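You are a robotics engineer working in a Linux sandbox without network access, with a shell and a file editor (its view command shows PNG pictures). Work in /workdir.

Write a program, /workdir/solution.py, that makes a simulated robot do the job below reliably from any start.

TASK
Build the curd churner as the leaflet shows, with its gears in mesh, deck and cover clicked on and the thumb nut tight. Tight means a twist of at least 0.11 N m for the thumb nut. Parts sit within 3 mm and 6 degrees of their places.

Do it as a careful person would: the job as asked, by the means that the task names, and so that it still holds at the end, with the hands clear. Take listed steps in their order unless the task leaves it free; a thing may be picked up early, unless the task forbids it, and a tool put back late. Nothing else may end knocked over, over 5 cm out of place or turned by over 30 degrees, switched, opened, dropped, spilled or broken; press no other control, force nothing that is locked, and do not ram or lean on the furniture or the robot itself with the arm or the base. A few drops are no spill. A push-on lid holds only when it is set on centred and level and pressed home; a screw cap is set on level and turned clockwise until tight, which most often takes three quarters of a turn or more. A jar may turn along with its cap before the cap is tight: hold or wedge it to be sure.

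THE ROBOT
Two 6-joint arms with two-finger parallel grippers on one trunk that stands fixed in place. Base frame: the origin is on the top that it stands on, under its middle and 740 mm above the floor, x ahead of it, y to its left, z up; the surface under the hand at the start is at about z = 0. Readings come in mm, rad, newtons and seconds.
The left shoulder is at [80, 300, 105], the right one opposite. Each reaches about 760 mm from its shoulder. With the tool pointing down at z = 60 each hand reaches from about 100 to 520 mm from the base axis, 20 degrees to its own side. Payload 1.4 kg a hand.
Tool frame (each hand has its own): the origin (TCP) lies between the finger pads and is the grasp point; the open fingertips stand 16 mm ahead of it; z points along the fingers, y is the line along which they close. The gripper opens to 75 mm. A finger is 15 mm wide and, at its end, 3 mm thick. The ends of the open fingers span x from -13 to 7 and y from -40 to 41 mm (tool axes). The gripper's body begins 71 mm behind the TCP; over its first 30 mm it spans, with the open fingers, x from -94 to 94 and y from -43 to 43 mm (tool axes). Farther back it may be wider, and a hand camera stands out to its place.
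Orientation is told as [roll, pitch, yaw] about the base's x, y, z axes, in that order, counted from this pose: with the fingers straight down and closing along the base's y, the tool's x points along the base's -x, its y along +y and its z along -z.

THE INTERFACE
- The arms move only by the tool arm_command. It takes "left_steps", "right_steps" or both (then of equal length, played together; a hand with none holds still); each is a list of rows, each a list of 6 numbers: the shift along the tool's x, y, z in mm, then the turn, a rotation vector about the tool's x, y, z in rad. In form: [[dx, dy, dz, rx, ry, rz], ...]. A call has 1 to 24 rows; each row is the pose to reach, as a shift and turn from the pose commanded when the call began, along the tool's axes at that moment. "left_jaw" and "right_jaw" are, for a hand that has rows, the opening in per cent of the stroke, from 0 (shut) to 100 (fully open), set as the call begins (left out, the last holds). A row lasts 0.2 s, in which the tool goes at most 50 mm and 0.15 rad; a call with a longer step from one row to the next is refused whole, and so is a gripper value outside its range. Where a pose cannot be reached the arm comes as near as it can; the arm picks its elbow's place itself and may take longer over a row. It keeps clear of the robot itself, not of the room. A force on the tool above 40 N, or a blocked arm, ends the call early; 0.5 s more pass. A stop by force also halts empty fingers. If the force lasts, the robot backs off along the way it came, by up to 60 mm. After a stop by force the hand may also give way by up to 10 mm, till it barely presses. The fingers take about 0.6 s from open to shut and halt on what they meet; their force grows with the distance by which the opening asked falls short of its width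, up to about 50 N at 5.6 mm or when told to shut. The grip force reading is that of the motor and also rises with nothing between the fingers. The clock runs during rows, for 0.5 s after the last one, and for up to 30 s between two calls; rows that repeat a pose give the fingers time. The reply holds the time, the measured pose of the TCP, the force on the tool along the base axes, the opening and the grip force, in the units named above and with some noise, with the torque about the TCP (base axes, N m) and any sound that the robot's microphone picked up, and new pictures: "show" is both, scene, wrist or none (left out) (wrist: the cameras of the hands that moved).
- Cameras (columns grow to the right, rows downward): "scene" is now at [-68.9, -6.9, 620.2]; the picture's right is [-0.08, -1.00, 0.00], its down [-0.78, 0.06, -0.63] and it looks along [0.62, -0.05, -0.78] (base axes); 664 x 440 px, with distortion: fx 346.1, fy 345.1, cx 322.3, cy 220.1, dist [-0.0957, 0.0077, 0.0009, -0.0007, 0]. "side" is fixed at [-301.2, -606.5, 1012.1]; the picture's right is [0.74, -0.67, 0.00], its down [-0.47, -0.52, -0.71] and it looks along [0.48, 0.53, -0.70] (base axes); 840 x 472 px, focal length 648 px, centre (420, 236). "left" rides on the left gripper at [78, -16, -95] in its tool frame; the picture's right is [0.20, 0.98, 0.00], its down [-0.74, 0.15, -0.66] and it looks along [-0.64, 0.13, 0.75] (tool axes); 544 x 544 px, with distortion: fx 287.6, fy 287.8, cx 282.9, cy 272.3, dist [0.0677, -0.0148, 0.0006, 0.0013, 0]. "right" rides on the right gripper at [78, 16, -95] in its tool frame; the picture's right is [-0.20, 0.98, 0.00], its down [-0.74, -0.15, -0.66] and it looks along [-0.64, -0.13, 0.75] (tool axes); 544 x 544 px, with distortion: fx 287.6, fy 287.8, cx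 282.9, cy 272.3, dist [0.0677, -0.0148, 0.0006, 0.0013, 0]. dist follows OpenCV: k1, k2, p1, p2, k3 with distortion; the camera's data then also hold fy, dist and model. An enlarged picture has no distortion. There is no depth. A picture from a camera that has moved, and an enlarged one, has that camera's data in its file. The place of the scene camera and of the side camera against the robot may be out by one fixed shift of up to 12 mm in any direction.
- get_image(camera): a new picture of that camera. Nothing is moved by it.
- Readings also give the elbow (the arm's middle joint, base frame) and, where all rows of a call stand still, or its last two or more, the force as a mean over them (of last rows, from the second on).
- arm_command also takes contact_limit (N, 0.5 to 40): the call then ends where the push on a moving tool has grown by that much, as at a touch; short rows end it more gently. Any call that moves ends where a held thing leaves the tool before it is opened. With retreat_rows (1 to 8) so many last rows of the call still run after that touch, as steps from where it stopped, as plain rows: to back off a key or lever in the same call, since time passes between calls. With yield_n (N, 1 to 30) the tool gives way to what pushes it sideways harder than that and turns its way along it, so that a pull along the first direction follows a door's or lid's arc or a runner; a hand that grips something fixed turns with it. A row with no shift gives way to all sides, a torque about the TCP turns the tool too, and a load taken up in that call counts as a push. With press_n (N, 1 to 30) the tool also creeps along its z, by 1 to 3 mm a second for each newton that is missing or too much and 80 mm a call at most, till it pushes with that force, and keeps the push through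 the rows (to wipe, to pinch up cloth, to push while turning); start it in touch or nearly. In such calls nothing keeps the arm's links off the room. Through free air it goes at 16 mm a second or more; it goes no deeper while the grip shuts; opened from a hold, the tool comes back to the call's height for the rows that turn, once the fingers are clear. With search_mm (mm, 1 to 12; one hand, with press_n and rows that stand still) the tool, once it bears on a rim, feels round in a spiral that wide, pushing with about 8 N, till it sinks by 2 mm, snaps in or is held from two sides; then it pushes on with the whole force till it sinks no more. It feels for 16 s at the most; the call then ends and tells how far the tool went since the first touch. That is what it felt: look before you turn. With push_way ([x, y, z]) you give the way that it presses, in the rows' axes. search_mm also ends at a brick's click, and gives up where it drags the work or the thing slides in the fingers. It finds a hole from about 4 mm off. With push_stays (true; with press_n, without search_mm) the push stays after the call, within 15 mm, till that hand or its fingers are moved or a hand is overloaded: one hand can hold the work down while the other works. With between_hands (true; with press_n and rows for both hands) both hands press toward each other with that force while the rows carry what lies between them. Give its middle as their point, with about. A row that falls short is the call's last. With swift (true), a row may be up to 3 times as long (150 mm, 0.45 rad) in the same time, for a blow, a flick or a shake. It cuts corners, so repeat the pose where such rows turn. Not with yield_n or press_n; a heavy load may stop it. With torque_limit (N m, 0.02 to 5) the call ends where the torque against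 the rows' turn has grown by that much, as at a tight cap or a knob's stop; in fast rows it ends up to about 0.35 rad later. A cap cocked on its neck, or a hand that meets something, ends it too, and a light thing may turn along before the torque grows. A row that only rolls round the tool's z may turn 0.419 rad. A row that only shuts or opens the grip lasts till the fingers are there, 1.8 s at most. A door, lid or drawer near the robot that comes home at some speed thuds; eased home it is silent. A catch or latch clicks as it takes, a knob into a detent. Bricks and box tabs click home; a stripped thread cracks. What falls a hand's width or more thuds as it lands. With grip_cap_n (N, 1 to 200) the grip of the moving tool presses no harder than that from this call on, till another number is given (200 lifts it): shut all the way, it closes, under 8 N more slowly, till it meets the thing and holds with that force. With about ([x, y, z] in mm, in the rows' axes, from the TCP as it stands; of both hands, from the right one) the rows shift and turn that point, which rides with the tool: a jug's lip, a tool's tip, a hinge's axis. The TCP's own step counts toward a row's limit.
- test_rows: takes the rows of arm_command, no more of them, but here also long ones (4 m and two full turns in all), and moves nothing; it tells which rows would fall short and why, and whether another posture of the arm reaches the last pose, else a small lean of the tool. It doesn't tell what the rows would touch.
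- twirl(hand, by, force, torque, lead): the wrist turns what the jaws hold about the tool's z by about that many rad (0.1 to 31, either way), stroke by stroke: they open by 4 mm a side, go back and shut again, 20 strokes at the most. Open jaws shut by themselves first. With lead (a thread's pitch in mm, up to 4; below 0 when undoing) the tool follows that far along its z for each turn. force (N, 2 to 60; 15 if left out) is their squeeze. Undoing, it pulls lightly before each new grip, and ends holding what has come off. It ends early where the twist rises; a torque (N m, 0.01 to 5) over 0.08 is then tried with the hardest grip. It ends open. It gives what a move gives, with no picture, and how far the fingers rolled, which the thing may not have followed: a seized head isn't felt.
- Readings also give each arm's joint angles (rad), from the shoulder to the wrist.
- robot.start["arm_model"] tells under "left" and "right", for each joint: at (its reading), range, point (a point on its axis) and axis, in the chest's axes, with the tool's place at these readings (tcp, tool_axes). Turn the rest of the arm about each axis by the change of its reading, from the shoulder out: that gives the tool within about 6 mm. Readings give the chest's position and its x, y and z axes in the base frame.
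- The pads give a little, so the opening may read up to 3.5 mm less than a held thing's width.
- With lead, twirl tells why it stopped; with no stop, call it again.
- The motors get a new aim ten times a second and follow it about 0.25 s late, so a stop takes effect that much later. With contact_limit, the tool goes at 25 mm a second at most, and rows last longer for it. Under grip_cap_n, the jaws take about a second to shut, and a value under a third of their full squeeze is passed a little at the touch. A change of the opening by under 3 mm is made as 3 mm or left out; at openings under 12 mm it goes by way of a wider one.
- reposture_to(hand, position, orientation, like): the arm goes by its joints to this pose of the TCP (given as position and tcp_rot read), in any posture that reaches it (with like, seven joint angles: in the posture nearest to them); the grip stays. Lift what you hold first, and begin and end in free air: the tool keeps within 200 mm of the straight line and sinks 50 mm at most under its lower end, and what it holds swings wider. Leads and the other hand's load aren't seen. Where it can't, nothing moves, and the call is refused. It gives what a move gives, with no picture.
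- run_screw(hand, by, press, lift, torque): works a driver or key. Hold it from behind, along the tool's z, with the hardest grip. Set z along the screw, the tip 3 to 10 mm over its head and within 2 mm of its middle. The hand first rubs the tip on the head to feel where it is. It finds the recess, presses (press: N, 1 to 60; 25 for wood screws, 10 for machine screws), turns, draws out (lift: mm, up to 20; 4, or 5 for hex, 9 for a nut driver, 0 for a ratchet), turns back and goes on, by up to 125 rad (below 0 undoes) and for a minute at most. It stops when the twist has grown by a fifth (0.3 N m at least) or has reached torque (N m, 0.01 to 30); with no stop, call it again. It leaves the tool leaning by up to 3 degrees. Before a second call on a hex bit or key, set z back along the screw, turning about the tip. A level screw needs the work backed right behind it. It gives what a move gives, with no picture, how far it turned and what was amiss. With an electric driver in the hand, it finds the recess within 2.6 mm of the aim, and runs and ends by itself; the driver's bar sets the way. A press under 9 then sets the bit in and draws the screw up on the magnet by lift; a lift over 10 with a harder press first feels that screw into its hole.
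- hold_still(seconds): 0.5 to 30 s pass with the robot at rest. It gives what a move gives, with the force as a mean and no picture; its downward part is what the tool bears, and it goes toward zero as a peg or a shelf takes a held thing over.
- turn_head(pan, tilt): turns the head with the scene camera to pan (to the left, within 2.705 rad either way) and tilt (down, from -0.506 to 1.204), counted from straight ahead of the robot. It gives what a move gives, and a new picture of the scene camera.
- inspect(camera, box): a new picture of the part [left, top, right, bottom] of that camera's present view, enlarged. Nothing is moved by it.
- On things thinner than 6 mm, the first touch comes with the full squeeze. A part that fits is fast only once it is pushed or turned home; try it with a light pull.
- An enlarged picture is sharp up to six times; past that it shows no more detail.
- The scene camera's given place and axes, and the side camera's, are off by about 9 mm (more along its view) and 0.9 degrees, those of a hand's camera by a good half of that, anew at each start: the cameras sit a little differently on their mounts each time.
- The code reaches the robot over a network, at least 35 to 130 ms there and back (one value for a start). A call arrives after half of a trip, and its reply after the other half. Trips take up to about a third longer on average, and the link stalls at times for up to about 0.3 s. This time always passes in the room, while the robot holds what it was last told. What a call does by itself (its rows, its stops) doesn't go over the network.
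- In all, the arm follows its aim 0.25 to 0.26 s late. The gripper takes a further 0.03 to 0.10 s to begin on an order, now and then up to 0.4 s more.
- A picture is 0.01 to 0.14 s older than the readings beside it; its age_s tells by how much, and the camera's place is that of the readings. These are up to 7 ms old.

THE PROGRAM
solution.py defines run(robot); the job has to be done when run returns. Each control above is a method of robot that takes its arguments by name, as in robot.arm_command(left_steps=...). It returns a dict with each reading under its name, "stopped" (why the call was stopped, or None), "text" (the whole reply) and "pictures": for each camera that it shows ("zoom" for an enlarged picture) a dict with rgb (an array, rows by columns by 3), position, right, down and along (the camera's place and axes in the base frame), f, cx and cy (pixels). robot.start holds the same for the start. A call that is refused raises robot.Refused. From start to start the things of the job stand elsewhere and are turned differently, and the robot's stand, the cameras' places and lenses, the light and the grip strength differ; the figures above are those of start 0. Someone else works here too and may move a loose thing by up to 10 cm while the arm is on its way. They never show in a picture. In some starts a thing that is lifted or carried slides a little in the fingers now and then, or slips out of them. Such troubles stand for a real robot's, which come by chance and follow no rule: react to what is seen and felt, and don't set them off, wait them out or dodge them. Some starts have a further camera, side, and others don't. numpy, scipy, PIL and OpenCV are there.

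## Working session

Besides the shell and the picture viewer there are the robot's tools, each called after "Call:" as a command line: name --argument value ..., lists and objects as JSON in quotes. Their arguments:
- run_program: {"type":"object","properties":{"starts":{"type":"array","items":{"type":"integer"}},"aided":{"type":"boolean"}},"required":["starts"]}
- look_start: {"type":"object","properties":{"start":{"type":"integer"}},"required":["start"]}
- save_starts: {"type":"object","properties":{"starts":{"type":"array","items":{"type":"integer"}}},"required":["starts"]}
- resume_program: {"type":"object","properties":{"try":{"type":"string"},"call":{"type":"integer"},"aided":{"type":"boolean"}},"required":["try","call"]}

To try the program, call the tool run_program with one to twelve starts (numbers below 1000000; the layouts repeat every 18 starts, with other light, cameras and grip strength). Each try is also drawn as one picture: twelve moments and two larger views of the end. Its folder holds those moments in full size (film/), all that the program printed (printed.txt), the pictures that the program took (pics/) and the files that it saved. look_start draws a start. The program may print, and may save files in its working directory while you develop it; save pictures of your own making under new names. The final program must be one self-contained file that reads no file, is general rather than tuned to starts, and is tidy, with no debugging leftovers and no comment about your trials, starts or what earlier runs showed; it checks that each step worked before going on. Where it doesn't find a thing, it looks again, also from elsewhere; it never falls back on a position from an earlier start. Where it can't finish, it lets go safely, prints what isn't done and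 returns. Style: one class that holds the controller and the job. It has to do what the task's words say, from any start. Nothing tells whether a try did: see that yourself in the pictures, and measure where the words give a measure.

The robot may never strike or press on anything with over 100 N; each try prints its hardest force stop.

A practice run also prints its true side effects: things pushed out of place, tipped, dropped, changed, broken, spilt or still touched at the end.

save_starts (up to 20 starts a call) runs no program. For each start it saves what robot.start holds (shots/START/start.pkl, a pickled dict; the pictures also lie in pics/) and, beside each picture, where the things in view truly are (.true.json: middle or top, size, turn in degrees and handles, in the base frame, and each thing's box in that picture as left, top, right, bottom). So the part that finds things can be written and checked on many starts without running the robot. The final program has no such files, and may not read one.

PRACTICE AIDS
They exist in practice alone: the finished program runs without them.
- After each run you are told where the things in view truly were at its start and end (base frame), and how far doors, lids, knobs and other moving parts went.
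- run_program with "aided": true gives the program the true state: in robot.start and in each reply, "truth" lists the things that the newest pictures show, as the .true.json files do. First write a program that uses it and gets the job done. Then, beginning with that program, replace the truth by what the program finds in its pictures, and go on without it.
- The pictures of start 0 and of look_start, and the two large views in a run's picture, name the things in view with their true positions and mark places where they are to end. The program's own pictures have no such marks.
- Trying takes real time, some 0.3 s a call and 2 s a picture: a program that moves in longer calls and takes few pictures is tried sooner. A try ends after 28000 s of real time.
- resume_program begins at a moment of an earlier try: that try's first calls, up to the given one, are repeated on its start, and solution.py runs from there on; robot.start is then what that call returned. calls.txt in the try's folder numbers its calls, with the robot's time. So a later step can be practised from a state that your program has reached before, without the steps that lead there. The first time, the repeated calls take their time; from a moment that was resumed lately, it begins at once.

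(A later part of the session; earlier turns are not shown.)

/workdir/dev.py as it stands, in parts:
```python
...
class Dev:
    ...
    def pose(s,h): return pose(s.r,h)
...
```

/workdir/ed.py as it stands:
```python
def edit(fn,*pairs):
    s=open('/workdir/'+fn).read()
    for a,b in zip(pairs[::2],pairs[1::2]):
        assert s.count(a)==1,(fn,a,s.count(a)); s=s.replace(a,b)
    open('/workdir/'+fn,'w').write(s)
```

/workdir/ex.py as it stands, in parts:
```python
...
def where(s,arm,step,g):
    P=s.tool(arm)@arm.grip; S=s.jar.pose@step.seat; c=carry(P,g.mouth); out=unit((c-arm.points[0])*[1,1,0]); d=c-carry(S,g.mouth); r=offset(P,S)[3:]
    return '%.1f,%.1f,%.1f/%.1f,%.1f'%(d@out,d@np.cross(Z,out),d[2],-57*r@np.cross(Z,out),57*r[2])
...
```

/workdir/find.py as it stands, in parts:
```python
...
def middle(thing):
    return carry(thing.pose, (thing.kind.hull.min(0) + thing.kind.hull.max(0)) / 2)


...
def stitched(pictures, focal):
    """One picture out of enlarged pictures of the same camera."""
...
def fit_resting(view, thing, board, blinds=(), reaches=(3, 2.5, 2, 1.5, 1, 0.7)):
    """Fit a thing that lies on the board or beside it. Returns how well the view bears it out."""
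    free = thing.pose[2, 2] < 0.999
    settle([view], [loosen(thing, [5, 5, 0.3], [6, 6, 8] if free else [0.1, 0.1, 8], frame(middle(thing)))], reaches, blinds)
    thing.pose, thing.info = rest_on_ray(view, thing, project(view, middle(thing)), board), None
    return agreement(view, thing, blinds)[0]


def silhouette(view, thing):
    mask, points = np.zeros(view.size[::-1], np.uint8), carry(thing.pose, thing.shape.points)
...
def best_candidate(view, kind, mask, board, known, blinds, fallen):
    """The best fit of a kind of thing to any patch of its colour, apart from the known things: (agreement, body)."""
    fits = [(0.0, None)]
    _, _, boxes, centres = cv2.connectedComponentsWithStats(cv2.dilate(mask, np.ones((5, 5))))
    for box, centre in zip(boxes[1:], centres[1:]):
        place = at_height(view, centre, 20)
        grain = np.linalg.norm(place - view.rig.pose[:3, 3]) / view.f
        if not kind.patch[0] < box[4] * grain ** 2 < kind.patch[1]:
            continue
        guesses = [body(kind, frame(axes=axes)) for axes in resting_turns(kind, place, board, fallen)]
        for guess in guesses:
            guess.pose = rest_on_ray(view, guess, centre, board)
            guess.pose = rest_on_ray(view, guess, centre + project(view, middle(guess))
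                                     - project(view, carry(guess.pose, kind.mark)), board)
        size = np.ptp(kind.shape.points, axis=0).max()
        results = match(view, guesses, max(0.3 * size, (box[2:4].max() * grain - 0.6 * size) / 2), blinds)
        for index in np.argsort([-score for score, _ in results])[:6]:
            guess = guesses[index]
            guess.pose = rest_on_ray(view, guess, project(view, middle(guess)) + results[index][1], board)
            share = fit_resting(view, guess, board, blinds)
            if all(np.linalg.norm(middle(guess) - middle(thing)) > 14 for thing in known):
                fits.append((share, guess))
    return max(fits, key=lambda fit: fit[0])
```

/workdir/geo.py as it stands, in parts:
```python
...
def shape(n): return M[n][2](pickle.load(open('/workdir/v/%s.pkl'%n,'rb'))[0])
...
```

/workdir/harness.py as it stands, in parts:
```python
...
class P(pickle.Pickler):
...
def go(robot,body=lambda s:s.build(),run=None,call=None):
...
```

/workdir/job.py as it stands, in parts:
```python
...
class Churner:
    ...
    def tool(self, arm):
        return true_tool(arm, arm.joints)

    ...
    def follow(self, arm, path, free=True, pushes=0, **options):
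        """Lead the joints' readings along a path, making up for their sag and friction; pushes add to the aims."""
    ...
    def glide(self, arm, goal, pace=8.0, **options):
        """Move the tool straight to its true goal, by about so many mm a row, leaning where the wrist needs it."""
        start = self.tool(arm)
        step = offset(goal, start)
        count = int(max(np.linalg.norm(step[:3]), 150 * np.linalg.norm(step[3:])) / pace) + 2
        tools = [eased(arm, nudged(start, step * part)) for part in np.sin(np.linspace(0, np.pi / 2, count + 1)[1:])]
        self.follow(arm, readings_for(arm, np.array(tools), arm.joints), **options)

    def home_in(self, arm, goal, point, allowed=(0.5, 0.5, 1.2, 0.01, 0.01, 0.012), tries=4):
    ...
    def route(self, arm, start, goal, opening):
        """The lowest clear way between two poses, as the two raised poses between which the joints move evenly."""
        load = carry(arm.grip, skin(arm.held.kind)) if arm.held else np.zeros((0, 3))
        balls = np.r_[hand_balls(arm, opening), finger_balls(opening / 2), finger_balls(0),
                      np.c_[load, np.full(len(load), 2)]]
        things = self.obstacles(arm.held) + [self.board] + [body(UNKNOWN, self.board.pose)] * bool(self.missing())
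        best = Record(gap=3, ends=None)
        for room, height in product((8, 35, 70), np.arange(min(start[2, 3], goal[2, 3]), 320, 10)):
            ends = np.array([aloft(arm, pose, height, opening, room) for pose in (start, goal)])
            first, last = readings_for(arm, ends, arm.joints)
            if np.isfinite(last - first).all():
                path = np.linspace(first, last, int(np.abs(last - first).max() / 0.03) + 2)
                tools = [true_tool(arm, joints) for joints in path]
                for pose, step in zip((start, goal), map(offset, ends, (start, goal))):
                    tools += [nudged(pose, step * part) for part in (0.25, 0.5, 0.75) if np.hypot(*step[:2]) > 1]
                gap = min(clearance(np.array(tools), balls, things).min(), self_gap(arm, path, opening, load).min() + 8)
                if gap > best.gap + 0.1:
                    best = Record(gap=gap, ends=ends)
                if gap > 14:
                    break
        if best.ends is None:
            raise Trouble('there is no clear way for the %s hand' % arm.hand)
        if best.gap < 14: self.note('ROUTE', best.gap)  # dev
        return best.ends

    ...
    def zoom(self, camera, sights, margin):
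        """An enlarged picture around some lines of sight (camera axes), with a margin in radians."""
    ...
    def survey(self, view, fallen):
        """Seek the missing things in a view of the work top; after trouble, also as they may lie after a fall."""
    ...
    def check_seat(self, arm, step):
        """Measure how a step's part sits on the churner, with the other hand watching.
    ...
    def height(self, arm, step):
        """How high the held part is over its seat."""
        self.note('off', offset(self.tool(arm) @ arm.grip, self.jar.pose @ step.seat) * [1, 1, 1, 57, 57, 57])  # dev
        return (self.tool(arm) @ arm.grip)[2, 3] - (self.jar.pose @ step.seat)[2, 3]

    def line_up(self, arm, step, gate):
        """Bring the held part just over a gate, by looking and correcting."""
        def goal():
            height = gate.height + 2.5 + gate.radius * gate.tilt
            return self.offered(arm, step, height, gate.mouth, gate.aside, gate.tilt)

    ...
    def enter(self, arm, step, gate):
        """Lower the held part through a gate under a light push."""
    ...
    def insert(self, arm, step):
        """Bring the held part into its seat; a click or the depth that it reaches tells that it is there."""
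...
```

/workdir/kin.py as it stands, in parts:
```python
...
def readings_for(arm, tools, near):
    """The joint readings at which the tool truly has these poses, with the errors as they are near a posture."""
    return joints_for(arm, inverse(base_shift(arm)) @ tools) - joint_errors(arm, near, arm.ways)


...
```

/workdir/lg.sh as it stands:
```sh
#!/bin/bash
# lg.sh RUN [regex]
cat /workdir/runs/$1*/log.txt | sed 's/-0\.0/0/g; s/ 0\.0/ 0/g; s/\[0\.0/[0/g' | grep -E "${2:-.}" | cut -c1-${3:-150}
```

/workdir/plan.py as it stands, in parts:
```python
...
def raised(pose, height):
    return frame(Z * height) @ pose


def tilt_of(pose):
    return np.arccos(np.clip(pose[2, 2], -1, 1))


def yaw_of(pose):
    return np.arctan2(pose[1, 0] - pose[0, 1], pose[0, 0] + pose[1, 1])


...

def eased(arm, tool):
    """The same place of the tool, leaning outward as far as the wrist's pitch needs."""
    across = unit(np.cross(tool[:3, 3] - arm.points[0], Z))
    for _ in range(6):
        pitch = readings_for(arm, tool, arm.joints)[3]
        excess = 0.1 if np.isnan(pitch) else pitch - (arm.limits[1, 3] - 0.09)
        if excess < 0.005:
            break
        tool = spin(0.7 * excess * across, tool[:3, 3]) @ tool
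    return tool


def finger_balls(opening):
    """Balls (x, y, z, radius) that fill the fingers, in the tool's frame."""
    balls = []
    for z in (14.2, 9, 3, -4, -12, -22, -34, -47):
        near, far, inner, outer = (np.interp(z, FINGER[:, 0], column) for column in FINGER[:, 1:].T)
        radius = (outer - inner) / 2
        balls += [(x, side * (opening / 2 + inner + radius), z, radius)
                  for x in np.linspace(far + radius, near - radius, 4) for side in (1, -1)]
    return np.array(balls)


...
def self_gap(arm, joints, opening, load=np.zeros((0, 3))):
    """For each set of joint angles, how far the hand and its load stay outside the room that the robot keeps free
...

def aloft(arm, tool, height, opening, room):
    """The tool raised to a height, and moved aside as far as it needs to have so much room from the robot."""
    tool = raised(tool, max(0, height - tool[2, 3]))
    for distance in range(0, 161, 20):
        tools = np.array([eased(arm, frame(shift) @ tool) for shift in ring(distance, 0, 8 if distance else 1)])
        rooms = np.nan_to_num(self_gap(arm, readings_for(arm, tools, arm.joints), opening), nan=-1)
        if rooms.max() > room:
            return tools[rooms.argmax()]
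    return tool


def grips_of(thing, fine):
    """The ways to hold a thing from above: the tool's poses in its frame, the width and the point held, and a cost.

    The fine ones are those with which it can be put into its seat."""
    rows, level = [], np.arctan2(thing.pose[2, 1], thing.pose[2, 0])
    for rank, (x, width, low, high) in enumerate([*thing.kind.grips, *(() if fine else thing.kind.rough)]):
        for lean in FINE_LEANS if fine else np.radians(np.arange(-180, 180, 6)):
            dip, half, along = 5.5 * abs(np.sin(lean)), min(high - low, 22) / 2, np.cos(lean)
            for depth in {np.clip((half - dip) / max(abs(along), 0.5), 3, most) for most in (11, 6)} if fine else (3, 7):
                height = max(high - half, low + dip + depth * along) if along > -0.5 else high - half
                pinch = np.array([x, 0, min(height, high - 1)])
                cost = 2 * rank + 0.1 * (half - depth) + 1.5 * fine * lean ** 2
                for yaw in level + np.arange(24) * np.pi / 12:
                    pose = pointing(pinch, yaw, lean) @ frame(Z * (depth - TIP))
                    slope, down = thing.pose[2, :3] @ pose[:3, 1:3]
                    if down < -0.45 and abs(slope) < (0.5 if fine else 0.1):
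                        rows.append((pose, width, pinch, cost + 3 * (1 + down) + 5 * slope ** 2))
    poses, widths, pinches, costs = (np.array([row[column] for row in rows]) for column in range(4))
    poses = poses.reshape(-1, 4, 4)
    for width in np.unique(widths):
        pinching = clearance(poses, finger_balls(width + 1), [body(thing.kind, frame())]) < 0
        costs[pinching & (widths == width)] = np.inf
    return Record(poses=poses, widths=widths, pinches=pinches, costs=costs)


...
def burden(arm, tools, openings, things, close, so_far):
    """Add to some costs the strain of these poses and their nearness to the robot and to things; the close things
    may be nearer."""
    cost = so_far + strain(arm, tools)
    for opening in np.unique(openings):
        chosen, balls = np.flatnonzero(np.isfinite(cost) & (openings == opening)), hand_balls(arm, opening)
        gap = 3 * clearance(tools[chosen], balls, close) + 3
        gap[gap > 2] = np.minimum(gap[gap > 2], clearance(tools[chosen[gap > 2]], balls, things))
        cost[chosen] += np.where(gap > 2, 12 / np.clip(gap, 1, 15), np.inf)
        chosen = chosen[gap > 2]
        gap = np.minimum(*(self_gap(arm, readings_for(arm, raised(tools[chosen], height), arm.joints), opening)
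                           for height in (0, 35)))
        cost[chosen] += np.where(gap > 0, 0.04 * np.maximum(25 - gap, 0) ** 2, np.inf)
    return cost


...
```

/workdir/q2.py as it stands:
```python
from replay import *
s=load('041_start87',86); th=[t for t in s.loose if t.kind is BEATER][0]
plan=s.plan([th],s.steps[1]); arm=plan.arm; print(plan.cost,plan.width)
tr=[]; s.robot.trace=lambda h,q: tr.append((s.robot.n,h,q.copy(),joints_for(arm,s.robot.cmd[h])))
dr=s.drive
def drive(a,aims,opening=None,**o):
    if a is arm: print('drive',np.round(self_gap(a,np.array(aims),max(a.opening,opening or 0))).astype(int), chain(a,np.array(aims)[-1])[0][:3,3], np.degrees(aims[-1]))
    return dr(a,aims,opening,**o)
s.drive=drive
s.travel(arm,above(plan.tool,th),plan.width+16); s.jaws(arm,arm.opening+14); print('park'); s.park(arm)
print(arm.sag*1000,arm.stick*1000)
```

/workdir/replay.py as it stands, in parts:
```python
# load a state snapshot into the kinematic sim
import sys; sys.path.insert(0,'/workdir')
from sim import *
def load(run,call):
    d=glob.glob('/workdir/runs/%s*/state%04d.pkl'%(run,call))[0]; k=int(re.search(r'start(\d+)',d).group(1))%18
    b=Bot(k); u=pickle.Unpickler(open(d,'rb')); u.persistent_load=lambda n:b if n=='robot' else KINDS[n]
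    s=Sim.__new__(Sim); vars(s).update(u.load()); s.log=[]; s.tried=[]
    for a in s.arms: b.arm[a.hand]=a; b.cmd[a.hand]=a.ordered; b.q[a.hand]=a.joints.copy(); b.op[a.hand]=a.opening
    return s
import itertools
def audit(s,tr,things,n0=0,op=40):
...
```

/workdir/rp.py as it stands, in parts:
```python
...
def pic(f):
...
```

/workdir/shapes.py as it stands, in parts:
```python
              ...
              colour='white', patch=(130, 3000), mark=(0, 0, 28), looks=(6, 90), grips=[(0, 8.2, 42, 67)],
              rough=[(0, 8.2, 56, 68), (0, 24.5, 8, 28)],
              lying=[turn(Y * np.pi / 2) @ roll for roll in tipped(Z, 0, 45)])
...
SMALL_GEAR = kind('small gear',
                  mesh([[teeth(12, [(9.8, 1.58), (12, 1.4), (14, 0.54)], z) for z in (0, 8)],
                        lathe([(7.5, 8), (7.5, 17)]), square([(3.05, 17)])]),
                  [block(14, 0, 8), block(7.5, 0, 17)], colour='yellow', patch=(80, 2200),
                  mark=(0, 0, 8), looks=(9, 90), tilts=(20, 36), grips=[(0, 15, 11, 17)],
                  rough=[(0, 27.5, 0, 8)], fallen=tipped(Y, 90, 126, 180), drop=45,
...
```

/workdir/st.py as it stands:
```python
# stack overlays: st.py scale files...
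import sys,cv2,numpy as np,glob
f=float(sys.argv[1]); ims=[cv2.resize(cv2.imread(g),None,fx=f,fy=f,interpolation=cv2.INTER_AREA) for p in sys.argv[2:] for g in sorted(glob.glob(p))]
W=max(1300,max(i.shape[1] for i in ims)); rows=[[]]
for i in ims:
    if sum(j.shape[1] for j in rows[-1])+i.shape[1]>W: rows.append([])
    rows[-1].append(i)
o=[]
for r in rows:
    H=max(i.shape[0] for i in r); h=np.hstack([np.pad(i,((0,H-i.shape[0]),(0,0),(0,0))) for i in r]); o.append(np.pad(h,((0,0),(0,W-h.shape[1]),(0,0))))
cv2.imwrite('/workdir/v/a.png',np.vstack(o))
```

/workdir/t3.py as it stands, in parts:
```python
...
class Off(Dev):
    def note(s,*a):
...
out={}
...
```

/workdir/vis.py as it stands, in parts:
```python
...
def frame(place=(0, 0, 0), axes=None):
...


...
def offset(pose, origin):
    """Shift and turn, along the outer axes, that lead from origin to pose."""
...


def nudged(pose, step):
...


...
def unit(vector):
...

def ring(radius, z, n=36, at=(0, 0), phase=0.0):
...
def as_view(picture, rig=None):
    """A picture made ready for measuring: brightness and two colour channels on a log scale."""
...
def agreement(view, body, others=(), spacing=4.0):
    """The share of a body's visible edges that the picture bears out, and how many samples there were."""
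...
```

```bash
cd /workdir; cp job.py job_v41.py; cp plan.py plan_v41.py; python - <<'E'
from ed import edit
edit('shapes.py','rough=[(0, 8.2, 56, 68), (0, 24.5, 8, 28)]','rough=[(0, 8.2, 56, 68), (0, 24.5, 8, 28), (0, 32, 8, 28)]')
s=open('plan.py').read()
a=s.index('def eased(arm, tool):'); b=s.index('def finger_balls(')
s=s[:a]+'''def eased(arm, tools):
    """The same places of the tool, leaning outward as far as the wrist's pitch needs."""
    across, tools = unit(np.cross(tools[..., :3, 3] - arm.points[0], Z)), tools.copy()
    for _ in range(6):
        excess = np.nan_to_num(readings_for(arm, tools, arm.joints)[..., 3:4] - (arm.limits[1, 3] - 0.09), nan=0.1)
        if excess.max() < 0.005:
            break
        leans = Rotation.from_rotvec(0.7 * excess * (excess >= 0.005) * across)
        tools[..., :3, :3] = leans.as_matrix() @ tools[..., :3, :3]
    return tools


def between(arm, start, goal, parts):
    """The tool's poses at some parts of the straight way from a start to a goal."""
    step = offset(goal, start)
    return eased(arm, np.array([nudged(start, step * part) for part in parts]))


'''+s[b:]
a=s.index('def aloft(arm'); b=s.index('def grips_of(')
s=s[:a]+'''def aloft(arm, tool, height, opening, room):
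    """The tool raised to a height, and moved aside as far as it needs to gain so much room from the robot."""
    def rooms(tools):
        return np.nan_to_num(self_gap(arm, readings_for(arm, tools, arm.joints), opening), nan=-50)

    lifted, parts = raised(tool, max(0, height - tool[2, 3])), np.linspace(0.25, 1, 4)
    wanted = room + (1 - parts) * min(rooms(tool[None])[0] - room, 0)
    for distance in range(0, 161, 20):
        ends = eased(arm, np.array([frame(shift) @ lifted for shift in ring(distance, 0, 8 if distance else 1)]))
        spare = [(rooms(between(arm, tool, end, parts)) - wanted).min() for end in ends]
        if max(spare) > 0:
            return ends[np.argmax(spare)]
    return eased(arm, lifted)


'''+s[b:]
s=s.replace("np.where(gap > 0, 0.04 * np.maximum(25 - gap, 0) ** 2, np.inf)","np.where(gap > -6, 0.04 * np.maximum(25 - gap, 0) ** 2, np.inf)")
open('plan.py','w').write(s)
edit('job.py','''        tools = [eased(arm, nudged(start, step * part)) for part in np.sin(np.linspace(0, np.pi / 2, count + 1)[1:])]
        self.follow(arm, readings_for(arm, np.array(tools), arm.joints), **options)
''','''        tools = between(arm, start, goal, np.sin(np.linspace(0, np.pi / 2, count + 1)[1:]))
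        self.follow(arm, readings_for(arm, tools, arm.joints), **options)
''','product((8, 35, 70), np.arange','product((35, 70, 8), np.arange','''                for pose, step in zip((start, goal), map(offset, ends, (start, goal))):
                    tools += [nudged(pose, step * part) for part in (0.25, 0.5, 0.75) if np.hypot(*step[:2]) > 1]
''','''                for pose, end in zip((start, goal), ends):
                    if np.linalg.norm((end - pose)[:2, 3]) > 1:
                        tools += list(between(arm, pose, end, (0.25, 0.5, 0.75)))
''')
E
sed -i 's/s.jaws(arm,arm.opening+14); print/s.jaws(arm,arm.opening+14); s.loose=[]; print/' q2.py; time python q2.py; cat au.py
```

```text
64.28272873246863 32.0
drive [159 155 152 146 140 132 122 112 101  90  79  69  60  52  46  41  38  37] [230.2 325.4  76.9] [ -3.2   6.5 115.2  77.2  92.7 -10.5]
drive [32 27 22 17 15 14] [192.8 326.1  64.8] [ -3.8  -1.1 125.8  73.6  92.9 -11.5]
drive [14 14 14 14] [192.8 326.1  64.8] [ -3.8  -1.1 125.8  73.6  92.9 -11.5]
park
drive [15 16 17 19 21 24 26 28 29 30 31 31] [191.2 324.4 187.6] [  5.2 -34.3 113.9  83.4 101.8  -2.9]
drive [ 31  32  34  35  36  37  39  41  44  46  49  52  55  58  61  64  68  71  75  78  81  85  88  91  94  96  99 101 103 105 107 108 110 111 111 112 112 112] [-21.  603.6 230.3] [-105.    -1.1   82.4   72.6   89.8    0.2]
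[-0.2 -0.9  0.4 -0.5  0.3  0.6] [ 4.6 10.2  9.2  6.5  4.4  5.1]
# collision audit of the logic sim, optionally with things moved at random
from sim import *
class Au(Sim):
    def start_audit(s):
        s.ev={}; s.robot.trace=s.trace; s.ctx='-'; s.cur=None
    def trace(s,h,q):
        a=s.arms[h=='right']; T=true_tool(a,q)[None]; op=s.robot.op[h]; ev={}
        if s.ctx=='travel':
            th=s.obstacles(a.held)+[s.board]; ev['hand']=clearance(T,hand_balls(a,op),th)[0]
            if a.held and s.mid: k=skin(a.held.kind); ev['load']=gaps(carry(T[0]@a.grip,k),th).min()
        t,p,_=chain(a,q); st=[*p[2:4],carry(t,a.wrist)]; L=np.concatenate([np.linspace(u,v,8) for u,v in zip(st,st[1:])])
        ev['link']=gaps(L,s.obstacles(a.held)).min()-45-8; ev['self']=self_gap(a,q[None],op)[0]
        o=s.other(a); to,po,_=chain(o,s.robot.q[o.hand]); so=[*po[1:4],carry(to,o.wrist)]; Lo=np.concatenate([np.linspace(u,v,8) for u,v in zip(so,so[1:])])
        A=np.r_[np.c_[L,np.full(len(L),45)],np.c_[carry(t,hand_balls(a,op)[:,:3]),hand_balls(a,op)[:,3]]]; B=np.r_[np.c_[Lo,np.full(len(Lo),45)],np.c_[carry(to,hand_balls(o,75)[:,:3]),hand_balls(o,75)[:,3]]]
        ev['arms']=(np.linalg.norm(A[:,None,:3]-B[:,:3],axis=2)-A[:,None,3]-B[:,3]).min()-15
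        for k,v in ev.items():
            if v<s.ev.get(k,(99,))[0]: s.ev[k]=(v,s.cur,h[0],s.ctx+(' mid%d %s op%.0f %s'%(s.mid,fmt(T[0,:3,3]),op,getattr(min(th,key=lambda x:clearance(T,hand_balls(a,op),[x])[0]).kind,'name','')) if k=='hand' else ''))
    mid=False
    def travel(s,*a,**k): s.ctx='travel'; Sim.travel(s,*a,**k); s.ctx='-'
    def swing(s,*a,**k): s.mid=True; Sim.swing(s,*a,**k); s.mid=False
    def carry_out(s,step): s.cur=step.kind.name; Sim.carry_out(s,step)
    def note(s,*a):
        if a[0] in('STEP','SETDOWN','TROUBLE','ROUTE'): s.log.append(a)
def move(s,rng):
    for t in s.loose+[s.jar]:
        if rng.random()<(.5 if t is not s.jar else .2) and tilt_of(t.pose)<.05:
            for _ in range(50):
                an=rng.uniform(0,7); p=frame(rng.uniform(40,100)*np.array([np.cos(an),np.sin(an),0]))@t.pose; pts=carry(p,skin(t.kind))
                if gaps(pts,s.obstacles(t)).min()>20 and np.ptp(ground(s.board,pts))==0 and pts[:,0].min()>150:
                    t.pose=levelled(p,ground(s.board,pts[0])); break
if __name__=='__main__':
  import io,contextlib
  for k in map(int,sys.argv[1:]):
    s=Au(Bot(k%18)); s.setup(k%18); s.start_audit()
    if k>=18: move(s,np.random.default_rng(k))
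    o=io.StringIO()
    try:
        with contextlib.redirect_stdout(o): s.build()
    except Exception: print(traceback.format_exc()[-500:])
    print(k,'t%.0f'%s.robot.t,'OK' if 'is built' in o.getvalue() else o.getvalue()[-120:],' '.join('%s%s:%.0f'%(a[1][:3],a[2][0].upper(),a[4]) if a[0]=='STEP' else '%s(%s)'%(a[0],fmt(a[1])[:40]) for a in s.log if a[0]!='SETDOWN' and not(a[0]=='STEP' and a[3] and a[4]<10)),'|',' '.join('%s %.0f %s %s %s;'%(n,*v) for n,v in s.ev.items() if v[0]<6),flush=True)
real	0m10.418s
user	0m10.204s
sys	0m0.180s
```

```bash
cd /workdir; (time python au.py $(seq 0 17) > t3a.txt 2>&1 &) 2>/dev/null; time timeout 560 python au.py $(seq 18 33) > t3b.txt 2>&1; cat t3a.txt t3b.txt | cut -c1-200
```

```text
0 t821 OK  | 
1 t780 OK decR:5 | 
2 t983 OK beaL:55 beaR:6 | 
3 t953 OK beaL:12 beaL:51 beaL:6 | 
4 t928 OK beaL:6 beaR:8 | 
5 t761 OK  | 
6 t795 OK  | 
7 t853 OK beaR:6 | 
8 t811 OK  | arms 6 crank l -;
9 t838 OK thuR:5 | 
10 t883 OK beaR:36 | self 2 beater r -;
11 t821 OK  | 
12 t881 OK craL:8 | 
13 t800 OK  | 
14 t984 OK beaL:56 beaL:6 covL:6 | 
15 t898 OK beaL:55 beaL:13 | 
18 t831 OK  | 
19 t783 OK decR:5 | 
20 t949 OK beaL:54 beaL:5 | 
21 t912 OK beaL:12 beaL:51 beaL:6 | 
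22 t927 OK beaL:5 beaR:8 | 
23 t867 OK decR:6 covR:4 | 
24 t795 OK  | 
25 t870 OK beaR:6 | 
26 t829 OK  | arms 6 crank r travel;
27 t837 OK thuR:5 | 
28 t879 OK beaR:34 | self 2 beater r -;
29 t819 OK  | 
30 t918 OK craL:8 | 
31 t803 OK  | 
32 t984 OK beaL:56 beaL:6 covL:5 | 
33 t874 OK beaL:58 beaL:6 | 
real	7m13.032s
user	7m7.354s
sys	0m1.883s
```

```bash
cd /workdir; sed -i 's/0.04 \* np.maximum(25 - gap, 0) \*\* 2/0.1 * np.maximum(22 - gap, 0) ** 2/' plan.py; sed -n '190,202p' runs/041_start81/calls.txt | tr '\n' ';'; ls runs/041_start81/pics | grep png | sed -n '75,110p' | tr '\n' ' '; python st.py 0.6 runs/041_start81/o041*.jpg
```

```text
190 319.3 s arm_command;191 320.3 s arm_command;192 325.7 s arm_command;193 330.5 s arm_command;194 330.5 s inspect;195 330.6 s inspect;196 330.7 s inspect;197 330.8 s inspect;198 330.8 s inspect;199 330.9 s inspect;200 330.9 s inspect;201 331.0 s inspect;202 344.2 s arm_command;189_zoom.png 190_zoom.png 198_zoom.png 199_zoom.png 200_zoom.png 201_zoom.png 202_zoom.png 203_zoom.png 206_zoom.png 207_zoom.png 210_zoom.png 211_zoom.png 224_zoom.png 225_zoom.png 226_zoom.png 227_zoom.png 228_zoom.png 229_zoom.png 230_zoom.png 231_zoom.png 237_zoom.png 238_zoom.png 241_zoom.png 242_zoom.png 254_zoom.png 255_zoom.png 256_zoom.png 257_zoom.png 258_zoom.png 259_zoom.png 260_zoom.png 261_zoom.png 264_zoom.png 265_zoom.png 269_zoom.png 270_zoom.png 
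```

View /workdir/v/a.png

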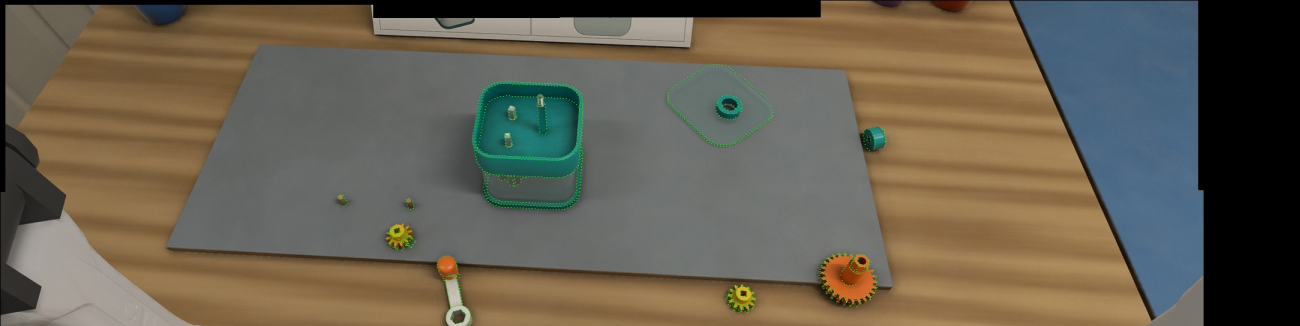

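```bash
cd /workdir; cat > q3.py <<'E'
from replay import *
from rp import pic
import find
def pano(run,call):
    d=glob.glob('/workdir/runs/%s*'%run)[0]; s=load(run,call); F=sorted(glob.glob(d+'/pics/*zoom.png')); P=[(f,pic(f)) for f in F if abs(int(os.path.basename(f)[:3])-call)<45]
    runs=[i for i in range(len(P)-7) if all(P[i+j][1]['rgb'].shape[1]==664 for j in range(8))]
    i=min(runs,key=lambda i:abs(int(os.path.basename(P[i+7][0])[:3])-call-3)); print(P[i][0])
    return s,as_view(stitched([p for _,p in P[i:i+8]],1100),s.head)
if __name__=='__main__':
    s,v=pano('041_start81',201)
    fr=find.fit_resting
    def spy(view,t,*a):
        t0=np.degrees(tilt_of(t.pose)); r=fr(view,t,*a)
        if t.kind is SMALL_GEAR: print('   %.2f t%.0f->%.0f'%(r,t0,np.degrees(tilt_of(t.pose))),middle(t))
        return r
    find.fit_resting=spy; s.verbose=True; s.loose=[t for t in s.loose if t.kind is not SMALL_GEAR]; s.survey(v,True); print(s.log)
E
python q3.py
```

```text
/workdir/runs/041_start81/pics/224_zoom.png
   0.48 t90->92 [237.2 224.1  22.9]
   0.37 t90->93 [243.  214.6  22.9]
   0.46 t90->87 [242.8 217.4  23.4]
   0.44 t90->86 [242.8 218.4  23.5]
   0.50 t90->104 [237.1 221.3  22.5]
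   0.41 t90->92 [236.1 224.5  22.9]
   0.47 t90->92 [ 206.2 -127.6   14. ]
   0.80 t0->0 [ 208.5 -134.1    8.5]
   0.84 t0->0 [ 208.5 -134.     8.5]
   0.80 t0->0 [ 208.4 -134.1    8.5]
   0.83 t0->0 [ 208.5 -134.     8.5]
   0.81 t0->0 [ 208.5 -134.1    8.5]
   0.48 t90->92 [237.2 224.1  22.9]
   0.37 t90->93 [243.  214.6  22.9]
   0.46 t90->87 [242.8 217.4  23.4]
   0.44 t90->86 [242.8 218.4  23.5]
   0.50 t90->104 [237.1 221.3  22.5]
   0.41 t90->92 [236.1 224.5  22.9]
['t0 found small gear 0.84 [208.5 -134.0 8.5] 0.00', 't0 found small gear 0.50 [237.1 221.3 22.5] 103.60']
```

```bash
cd /workdir; python - <<'E'
from ed import edit
edit('find.py','''        for index in np.argsort([-score for score, _ in results])[:6]:
''','''        order = np.argsort([-score for score, _ in results])
        tilts = np.array([guesses[index].pose[2, 2] for index in order]).round(2)
        for index in {*order[:6], *(index for tilt in set(tilts) for index in order[tilts == tilt][:2])}:
''')
E
python q3.py | tail -1; (python t3.py f 0 1 2 3 4 5 6 7 8 > t3a.txt 2>&1 &) ; python t3.py f 9 10 11 12 13 14 15 16 17 > t3b.txt 2>&1; sleep 12; cat t3a.txt t3b.txt | cut -c1-140; ./lg.sh 041_start74 'off|TROUBLE|small gear' 130 | grep -B22 -A12 TROUBLE | grep -v 'look\|grip s' | head -40
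```

```text
['t0 found small gear 0.84 [208.5 -134.0 8.5] 0.00', 't0 found small gear 0.78 [247.0 225.3 17.5] 0.00']
0 2+18s dec 73 jar 77 big 77 cra 82 cov 62 thu 72 sma 83 sma 72 bea 76 bea 75 []
1 2+13s dec 78 jar 80 big 83 cra 87 cov 60 thu 78 sma 86 sma 83 bea 79 bea 74 [] <small gear e2 t149/22>
2 2+13s dec 79 jar 80 big 77 cra 85 cov 67 thu 77 sma 82 sma 80 bea 80 bea 68 []
3 2+14s dec 80 jar 79 big 82 cra 88 cov 60 thu 78 sma 83 sma 80 bea 80 bea 74 []
4 2+19s dec 81 jar 77 big 80 cra 87 cov 60 thu 75 sma 84 sma 81 bea 75 bea 72 []
5 2+16s dec 80 jar 78 big 79 cra 84 cov 60 thu 76 sma 81 sma 80 bea 75 bea 72 []
6 2+16s dec 82 jar 76 big 82 cra 89 cov 61 thu 77 sma 80 sma 79 bea 78 bea 78 []
7 2+16s dec 84 jar 74 big 83 cra 86 cov 63 thu 78 sma 85 sma 83 bea 72 bea 69 []
8 2+16s dec 86 jar 78 big 83 cra 91 cov 62 thu 74 sma 82 sma 82 bea 81 bea 76 []
9 2+16s dec 79 jar 79 big 82 cra 89 cov 69 thu 76 sma 87 sma 79 bea 78 bea 77 []
10 2+16s dec 75 jar 79 big 80 cra 84 cov 62 thu 83 sma 82 sma 79 bea 79 bea 71 []
11 2+11s dec 81 jar 79 big 82 cra 89 cov 65 thu 81 sma 85 sma 82 bea 79 bea 76 []
12 2+17s dec 80 jar 79 big 80 cra 78 cov 60 thu 77 sma 83 sma 82 bea 77 bea 77 []
13 3+18s dec 78 jar 76 big 80 cra 86 cov 57 thu 81 sma 80 sma 78 bea 78 bea 77 []
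14 2+14s dec 82 jar 81 big 82 cra 91 cov 67 thu 81 sma 82 sma 76 bea 79 bea 77 []
15 2+19s dec 86 jar 77 big 82 cra 95 cov 64 thu 78 sma 84 sma 80 bea 79 bea 75 []
16 2+11s dec 82 jar 80 big 80 cra 82 cov 64 thu 77 sma 84 sma 82 bea 79 bea 76 []
17 2+18s dec 85 jar 74 big 82 cra 84 cov 62 thu 81 sma 86 sma 80 bea 78 bea 78 []
#265 t475 off [0.5 0 13.4 0.1 -0.5 0]
#265 t475 off [0.5 0 13.4 0.1 -0.5 0]
#270 t476 off [-0.5 -0.2 19.1 0.1 -0.3 0.2]
#271 t480 off [1.4 0.3 13.0 0.1 -0.2 0.2]
#272 t482 off [0.4 0 13.6 -0.3 -0.2 -0.1]
#272 t482 off [0.4 0 13.6 -0.3 -0.2 -0.1]
#278 t486 off [0 0 18.9 -0.2 0.1 0]
#279 t488 off [1.1 0.1 13.3 0.1 -0.3 0.1]
#280 t490 off [0.6 0 13.5 -0.1 -0.2 -0.3]
#280 t490 off [0.6 0 13.5 -0.1 -0.2 -0.3]
#289 t497 off [-0.1 0.3 17.6 0.1 0.9 0.2]
#290 t499 off [0.3 0.3 13.6 0 -0.4 0]
#291 t501 off [-0.1 0.1 13.7 0.1 -0.5 -0.2]
#291 t501 off [-0.1 0.1 13.7 0.1 -0.5 -0.2]
#300 t508 off [-0.2 -0.9 18.5 0 -0.3 0]
#301 t510 off [0.7 0.5 13.0 -0.1 0.1 0]
#302 t512 off [0 -0.5 13.6 -0.2 0 -0.2]
#302 t512 off [0 -0.5 13.6 -0.2 0 -0.2]
#302 t512 TROUBLE the small gear does not go in
#317 t538 found small gear 0.77 [300.1 -251.8 17.5] 00
#328 t571 off [0.3 -0.2 18.6 0.1 0 0.2]
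#329 t573 off [0.1 -0.1 13.0 0 -0.3 -0.2]
#330 t575 off [-1.4 0.3 10.2 0 0 -0.2]
#333 t580 off [-0.4 0.6 -0.3 -0.1 -0.1 -0.1]
#341 t582 o063 seat small gear 82/901 71/293 72/196 [0.5 0 -0.4 -0.2 0.3 0.1 77.3 76.4 76.8 30.8]
#341 t582 STEP small gear right True 6.45 15 20.00
```

```bash
cd /workdir; ./lg.sh 041_start74 'small gear|seat bea|off|STEP|press' 135 | sed -n '/STEP beater right/,$p' | grep -v 'look jar' | awk '/STEP small/{n++} n<2' | grep -E 'seat|small|STEP' | head -30; ./lg.sh 041_start74 'off' | sed -n '/^#24[0-9]/,/^#265/p' | uniq
```

```text
#117 t248 STEP beater right False 6.40 8.20 48.00
#137 t294 STEP beater left True 3.16 8.20 10.00
#185 t365 o034 seat beater 65/533 58/373 67/236 [0 -0.2 0.2 0.1 0.2 -0.1 61.6 61.7 62.0 24.4]
#185 t365 STEP deck left True 2.28 7.90 15.00
#222 t404 STEP small gear left True 5.88 15 25.00
#228 t422 o044 look small gear 89/1058 73/127 [1.0 0.7 -1.5 0.2 0 0.1 0.1 0.1 0 0.2]
#232 t426 o045 look small gear 90/1094 [0.2 0 -0.3 0 0 0 -0.5 -0.4 0 0]
#239 t434 o046 grip small gear 86/1210 [2.4 -1.8 -2.4 -1.4 1.3 -4.7]
#246 t455 o047 grip small gear 86/1175 [0.2 0 -0.4 -0.7 -0.1 -0.2]
#257 t466 o049 grip small gear 87/1176 [-0.1 0 0.2 -0.2 0 -0.1]
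#267 t476 o051 grip small gear 87/1204 [-0.1 0.1 0.2 -0.2 -0.1 -0.1]
#274 t483 o053 grip small gear 87/1188 [-0.1 0 0.2 -0.1 0.1 -0.1]
#282 t491 o055 grip small gear 87/1206 [-0.1 0 0.2 -0.1 0 -0.1]
#293 t502 o057 grip small gear 87/1205 [-0.1 0 0.2 -0.2 -0.1 -0.1]
#302 t512 TROUBLE the small gear does not go in
#317 t538 found small gear 0.77 [300.1 -251.8 17.5] 00
#324 t568 o060 grip small gear 87/1177 [-0.1 0 0.2 -0.4 -0.1 -0.6]
#341 t582 o063 seat small gear 82/901 71/293 72/196 [0.5 0 -0.4 -0.2 0.3 0.1 77.3 76.4 76.8 30.8]
```

```bash
cd /workdir; ls runs/041_start74 | grep -E 'state02[4-9]|state03[0-3]|o04[7-9]|o05[0-2]|o06[0-2]' | tr '\n' ' '; python - <<'E'
import cv2,glob,numpy as np
ims=[cv2.imread(glob.glob('/workdir/runs/041_start74/o%03d*'%k)[0]) for k in (48,50,61)]
print([i.shape for i in ims])
cv2.imwrite('/workdir/v/a.png',np.vstack([i[:,:1088] for i in ims[:2]]))
E
```

```text
o047_grip.jpg o048_look.jpg o049_grip.jpg o050_look.jpg o051_grip.jpg o052_look.jpg o060_grip.jpg o061_look.jpg o062_look.jpg state0244.pkl state0255.pkl state0265.pkl state0272.pkl state0280.pkl state0291.pkl state0317.pkl state0322.pkl [(544, 1752, 3), (544, 1752, 3), (544, 1752, 3)]
```

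View /workdir/v/a.png

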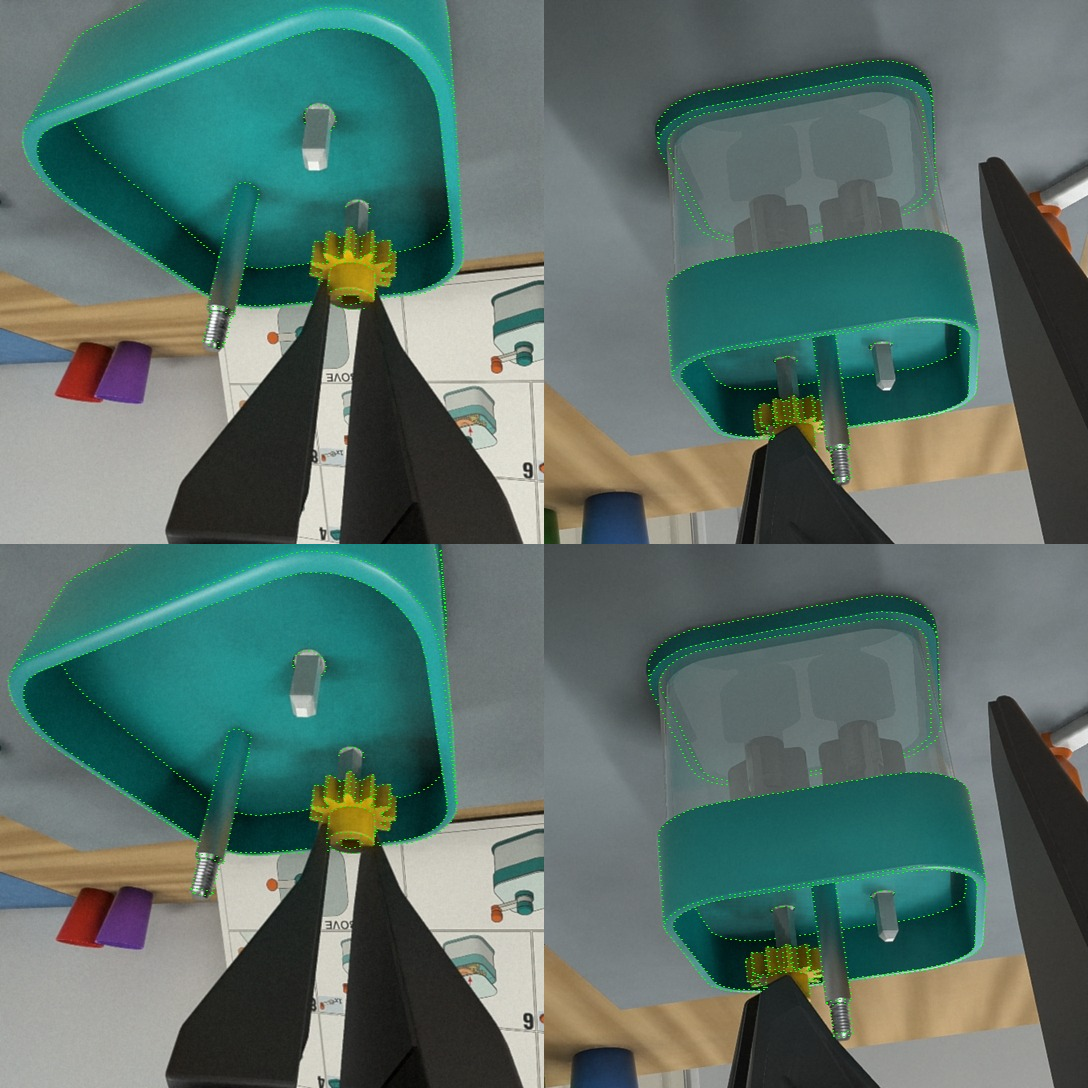

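```bash
cd /workdir; python - <<'E'
from ed import edit
edit('find.py','''    fits = [(0.0, None)]
    _, _, boxes''','''    fits = [(0.0, 0.0, None)]
    _, _, boxes''','''            share = fit_resting(view, guess, board, blinds)
''','''            share, count = fit_resting(view, guess, board, blinds)
''','''                fits.append((share, guess))
    return max(fits, key=lambda fit: fit[0])
''','''                fits.append(((share - 0.4) * (count * grain) ** 0.7, share, guess))
    return max(fits, key=lambda fit: fit[0])[1:]
''','''    return agreement(view, thing, blinds)[0]


def silhouette''','''    return agreement(view, thing, blinds)


def silhouette''','Returns how well the view bears it out."""\n    free','Returns its agreement with the view."""\n    free')
E
cat > solution.py <<'E'
import sys; sys.path.insert(0,'/workdir')
from harness import *
def body_(s):
    arm=next(a for a in s.arms if a.held); step=s.steps[3]
    for k in (0,1):
        s.note('beater yaw',np.degrees(yaw_of(s.steps[k].seat))); s.check_seat(arm,s.steps[k]); s.note('beater yaw',np.degrees(yaw_of(s.steps[k].seat)))
    s.note('gear',np.degrees(yaw_of(step.seat)),step.place)
    s.line_up(arm,step,step.gates[0]); s.enter(arm,step,step.gates[0]); s.height(arm,step)
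    s.check_seat(arm,s.steps[0]); s.note('beater yaw',np.degrees(yaw_of(s.steps[0].seat)))
    s.line_up(arm,step,step.gates[0]); s.enter(arm,step,step.gates[0]); s.height(arm,step)
    s.check_seat(arm,s.steps[0]); s.note('beater yaw',np.degrees(yaw_of(s.steps[0].seat)))
def run(robot): go(robot,body_,'041_start74',244)
E
(python t3.py f 1 0 6 13 14 2 5 9 12 > t3a.txt 2>&1 &)
```

```text
(no output)
```

Call:
resume_program --try "041_start74" --call 244

```text
start 74: the program ran to its end; ended at 486 s after 50 calls; force stops 0; side effects: ch pinion0 is still touched; picture: runs/044_start74/film.png
truly, at the start (base frame, mm): churner beater middle [148.0, 363.0, 12.0], turned 119.0 degrees; small gear middle [236.0, -207.0, 18.0], turned 30.0 degrees; churner beater middle [232.0, 435.0, 51.0], turned 140.0 degrees; small gear middle [299.0, -261.0, 18.0], turned -144.0 degrees; big gear middle [208.0, -58.0, 28.0], turned 45.0 degrees; churner crank middle [233.0, 142.0, 24.0], turned 45.0 degrees; gear deck middle [458.0, 258.0, 43.0], turned -111.0 degrees; gear cover middle [475.0, -2.0, 18.0], turned -104.0 degrees; thumb nut middle [362.0, -170.0, 17.0], turned 178.0 degrees; churner jar middle [345.0, 90.0, 44.0], turned -90.0 degrees; churner work board middle [375.0, 90.0, 12.0], turned -90.0 degrees; purple stock tumbler middle [680.0, -375.0, 45.0], turned 90.0 degrees; churner leaflet middle [648.0, 90.0, 133.0], turned -90.0 degrees; red stock tumbler middle [675.0, -460.0, 45.0], turned 90.0 degrees; blue stock tumbler middle [585.0, 625.0, 45.0], turned 90.0 degrees; yellow stock tumbler middle [685.0, 555.0, 45.0], turned 90.0 degrees
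truly, at the end (base frame, mm): churner beater middle [327.0, 110.0, 58.0], turned -17.0 degrees; small gear middle [363.0, 109.0, 106.0], turned 77.0 degrees; churner beater middle [363.0, 110.0, 58.0], turned 103.0 degrees; small gear middle [299.0, -261.0, 18.0], turned -144.0 degrees; big gear middle [208.0, -58.0, 28.0], turned 45.0 degrees; churner crank middle [233.0, 142.0, 24.0], turned 45.0 degrees; gear deck middle [345.0, 90.0, 107.0], turned -90.0 degrees; gear cover middle [475.0, -2.0, 18.0], turned -104.0 degrees; thumb nut middle [362.0, -170.0, 17.0], turned 178.0 degrees; churner jar middle [345.0, 90.0, 44.0], turned -90.0 degrees; churner work board middle [375.0, 90.0, 12.0], turned -90.0 degrees; churner leaflet middle [648.0, 90.0, 133.0], turned -90.0 degrees; purple stock tumbler middle [680.0, -375.0, 45.0], turned 90.0 degrees
calls 294 real 93
```

```bash
cd /workdir; cat t3a.txt | cut -c1-140; ./lg.sh 044_start74 'yaw|seat|off|gear [0-9-]' 150 | uniq; ./lg.sh 041_start74 'seat bea|off|deck' 130 | sed -n '/seat bea/,/seat deck/p' | grep -E 'seat|off' | uniq | tail -22
```

```text
1 2+9s dec 78 jar 80 big 83 cra 87 cov 60 thu 78 sma 84 sma 83 bea 79 bea 74 [] <small gear e2 t149/22>
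0 2+14s dec 73 jar 77 big 77 cra 82 cov 62 thu 72 sma 82 sma 72 bea 74 bea 75 []
6 2+11s dec 81 jar 76 big 82 cra 88 cov 61 thu 77 sma 79 sma 79 bea 78 bea 78 []
13 2+16s dec 78 jar 76 big 80 cra 86 cov 57 thu 81 sma 80 sma 78 bea 77 bea 78 []
14 2+12s dec 82 jar 81 big 82 cra 91 cov 67 thu 81 sma 82 sma 76 bea 77 bea 79 []
2 2+13s dec 79 jar 80 big 76 cra 85 cov 67 thu 77 sma 82 sma 79 bea 80 bea 68 []
5 2+14s dec 80 jar 78 big 78 cra 84 cov 60 thu 76 sma 81 sma 80 bea 75 bea 72 []
9 2+13s dec 79 jar 79 big 82 cra 89 cov 69 thu 76 sma 87 sma 77 bea 76 bea 78 []
12 2+15s dec 80 jar 79 big 80 cra 78 cov 60 thu 77 sma 82 sma 83 bea 77 bea 76 []
#244 t454 beater yaw 106.87
#245 t454 o047 grip small gear 86/1176 [0.3 0 -0.3 -0.6 0 -0.2]
#251 t454 o049 seat beater 71/114 61/179 64/44 [0 -0.1 0.3 0.1 0 0.5 60.3 60.7 61.1 38.2]
#251 t454 beater yaw 107.33
#251 t454 beater yaw -107.31
#252 t454 o050 grip small gear 86/1173 [-0.1 0 0.2 -0.1 0 0]
#258 t454 o052 seat beater 77/137 55/203 55/103 [0 -0.3 0.4 -0.1 0.1 0 59.0 59.5 59.8 21.3]
#258 t454 beater yaw -107.30
#258 t454 gear -162.76 [-20.2 18.0 74.6]
#260 t461 o053 grip small gear 87/1172 [-0.1 0.1 0.2 -0.3 -0.2 -0.1]
#267 t467 off [0 0.4 17.1 0.1 0.1 0.1]
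#268 t469 off [1.0 -0.2 13.4 0 -0.2 0]
#269 t471 off [0.2 -0.2 13.8 -0.3 -0.3 0]
#270 t471 o055 grip small gear 88/1201 [-0.1 0 0.1 -0.2 0 -0.1]
#276 t471 o057 seat beater 77/29 52/174 73/6 [0.3 0.2 0.1 -0.2 0.5 -1.8 53.0 51.5 51.4 28.4]
#276 t471 beater yaw 105.53
#278 t475 o058 grip small gear 87/1181 [-0.1 0 0.2 -0.1 0 -0.1]
#285 t481 off [0.3 0.5 18.0 -0.5 0.5 -0.1]
#286 t482 off [-0.2 0.5 13.9 0.1 -0.3 0]
#287 t485 off [0.3 -0.4 13.7 -0.2 -0.3 -0.4]
#288 t485 o060 grip small gear 88/1202 [-0.1 0 0.2 -0.2 -0.2 -0.1]
#294 t485 o062 seat beater 74/29 54/172 74/24 [0.1 -0.2 0.3 0.2 0.1 -2.5 54.1 46.6 54.4 27.3]
#294 t485 beater yaw 103.01
#83 t186 o018 seat beater 76/518 64/365 69/60 [0.1 0 0.3 0.2 -0.2 -0.4 70.2 70.4 70.2 24.9]
#173 t355 off [0.3 0.1 16.5 -0.1 -0.1 0.1]
#174 t357 off [-0.3 -0.5 4.8 0.1 0.2 -0.3]
#177 t361 off [-0.1 -0.8 0.5 -0.2 0 0]
#185 t365 o034 seat beater 65/533 58/373 67/236 [0 -0.2 0.2 0.1 0.2 -0.1 61.6 61.7 62.0 24.4]
#204 t388 off [-0.2 -0.3 22.2 -0.4 0 -0.2]
#205 t391 off [-1.7 0.9 10.1 0.4 0.7 0.2]
#210 t392 off [-1.2 1.2 10.5 -1.1 -1.2 0.1]
#211 t397 off [-0.1 0 0.9 0.2 -0.1 0]
#222 t404 o043 seat deck 70/1059 69/714 82/675 [-0.1 0 0 0 -0.1 0 72.6 25.6 72.7]
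```

```bash
cd /workdir; python - <<'E'
import cv2,glob,numpy as np
ims=[cv2.imread(glob.glob('/workdir/runs/041_start74/o%03d*'%k)[0]) for k in (44,45,46,47)]
cv2.imwrite('/workdir/v/a.png',cv2.resize(np.vstack([np.hstack([ims[0][:,:544],ims[0][:,604:604+544]]),np.hstack([ims[1][:,:544],ims[2][:,:544]])]),None,fx=.9,fy=.9))
E
```

```text
(no output)
```

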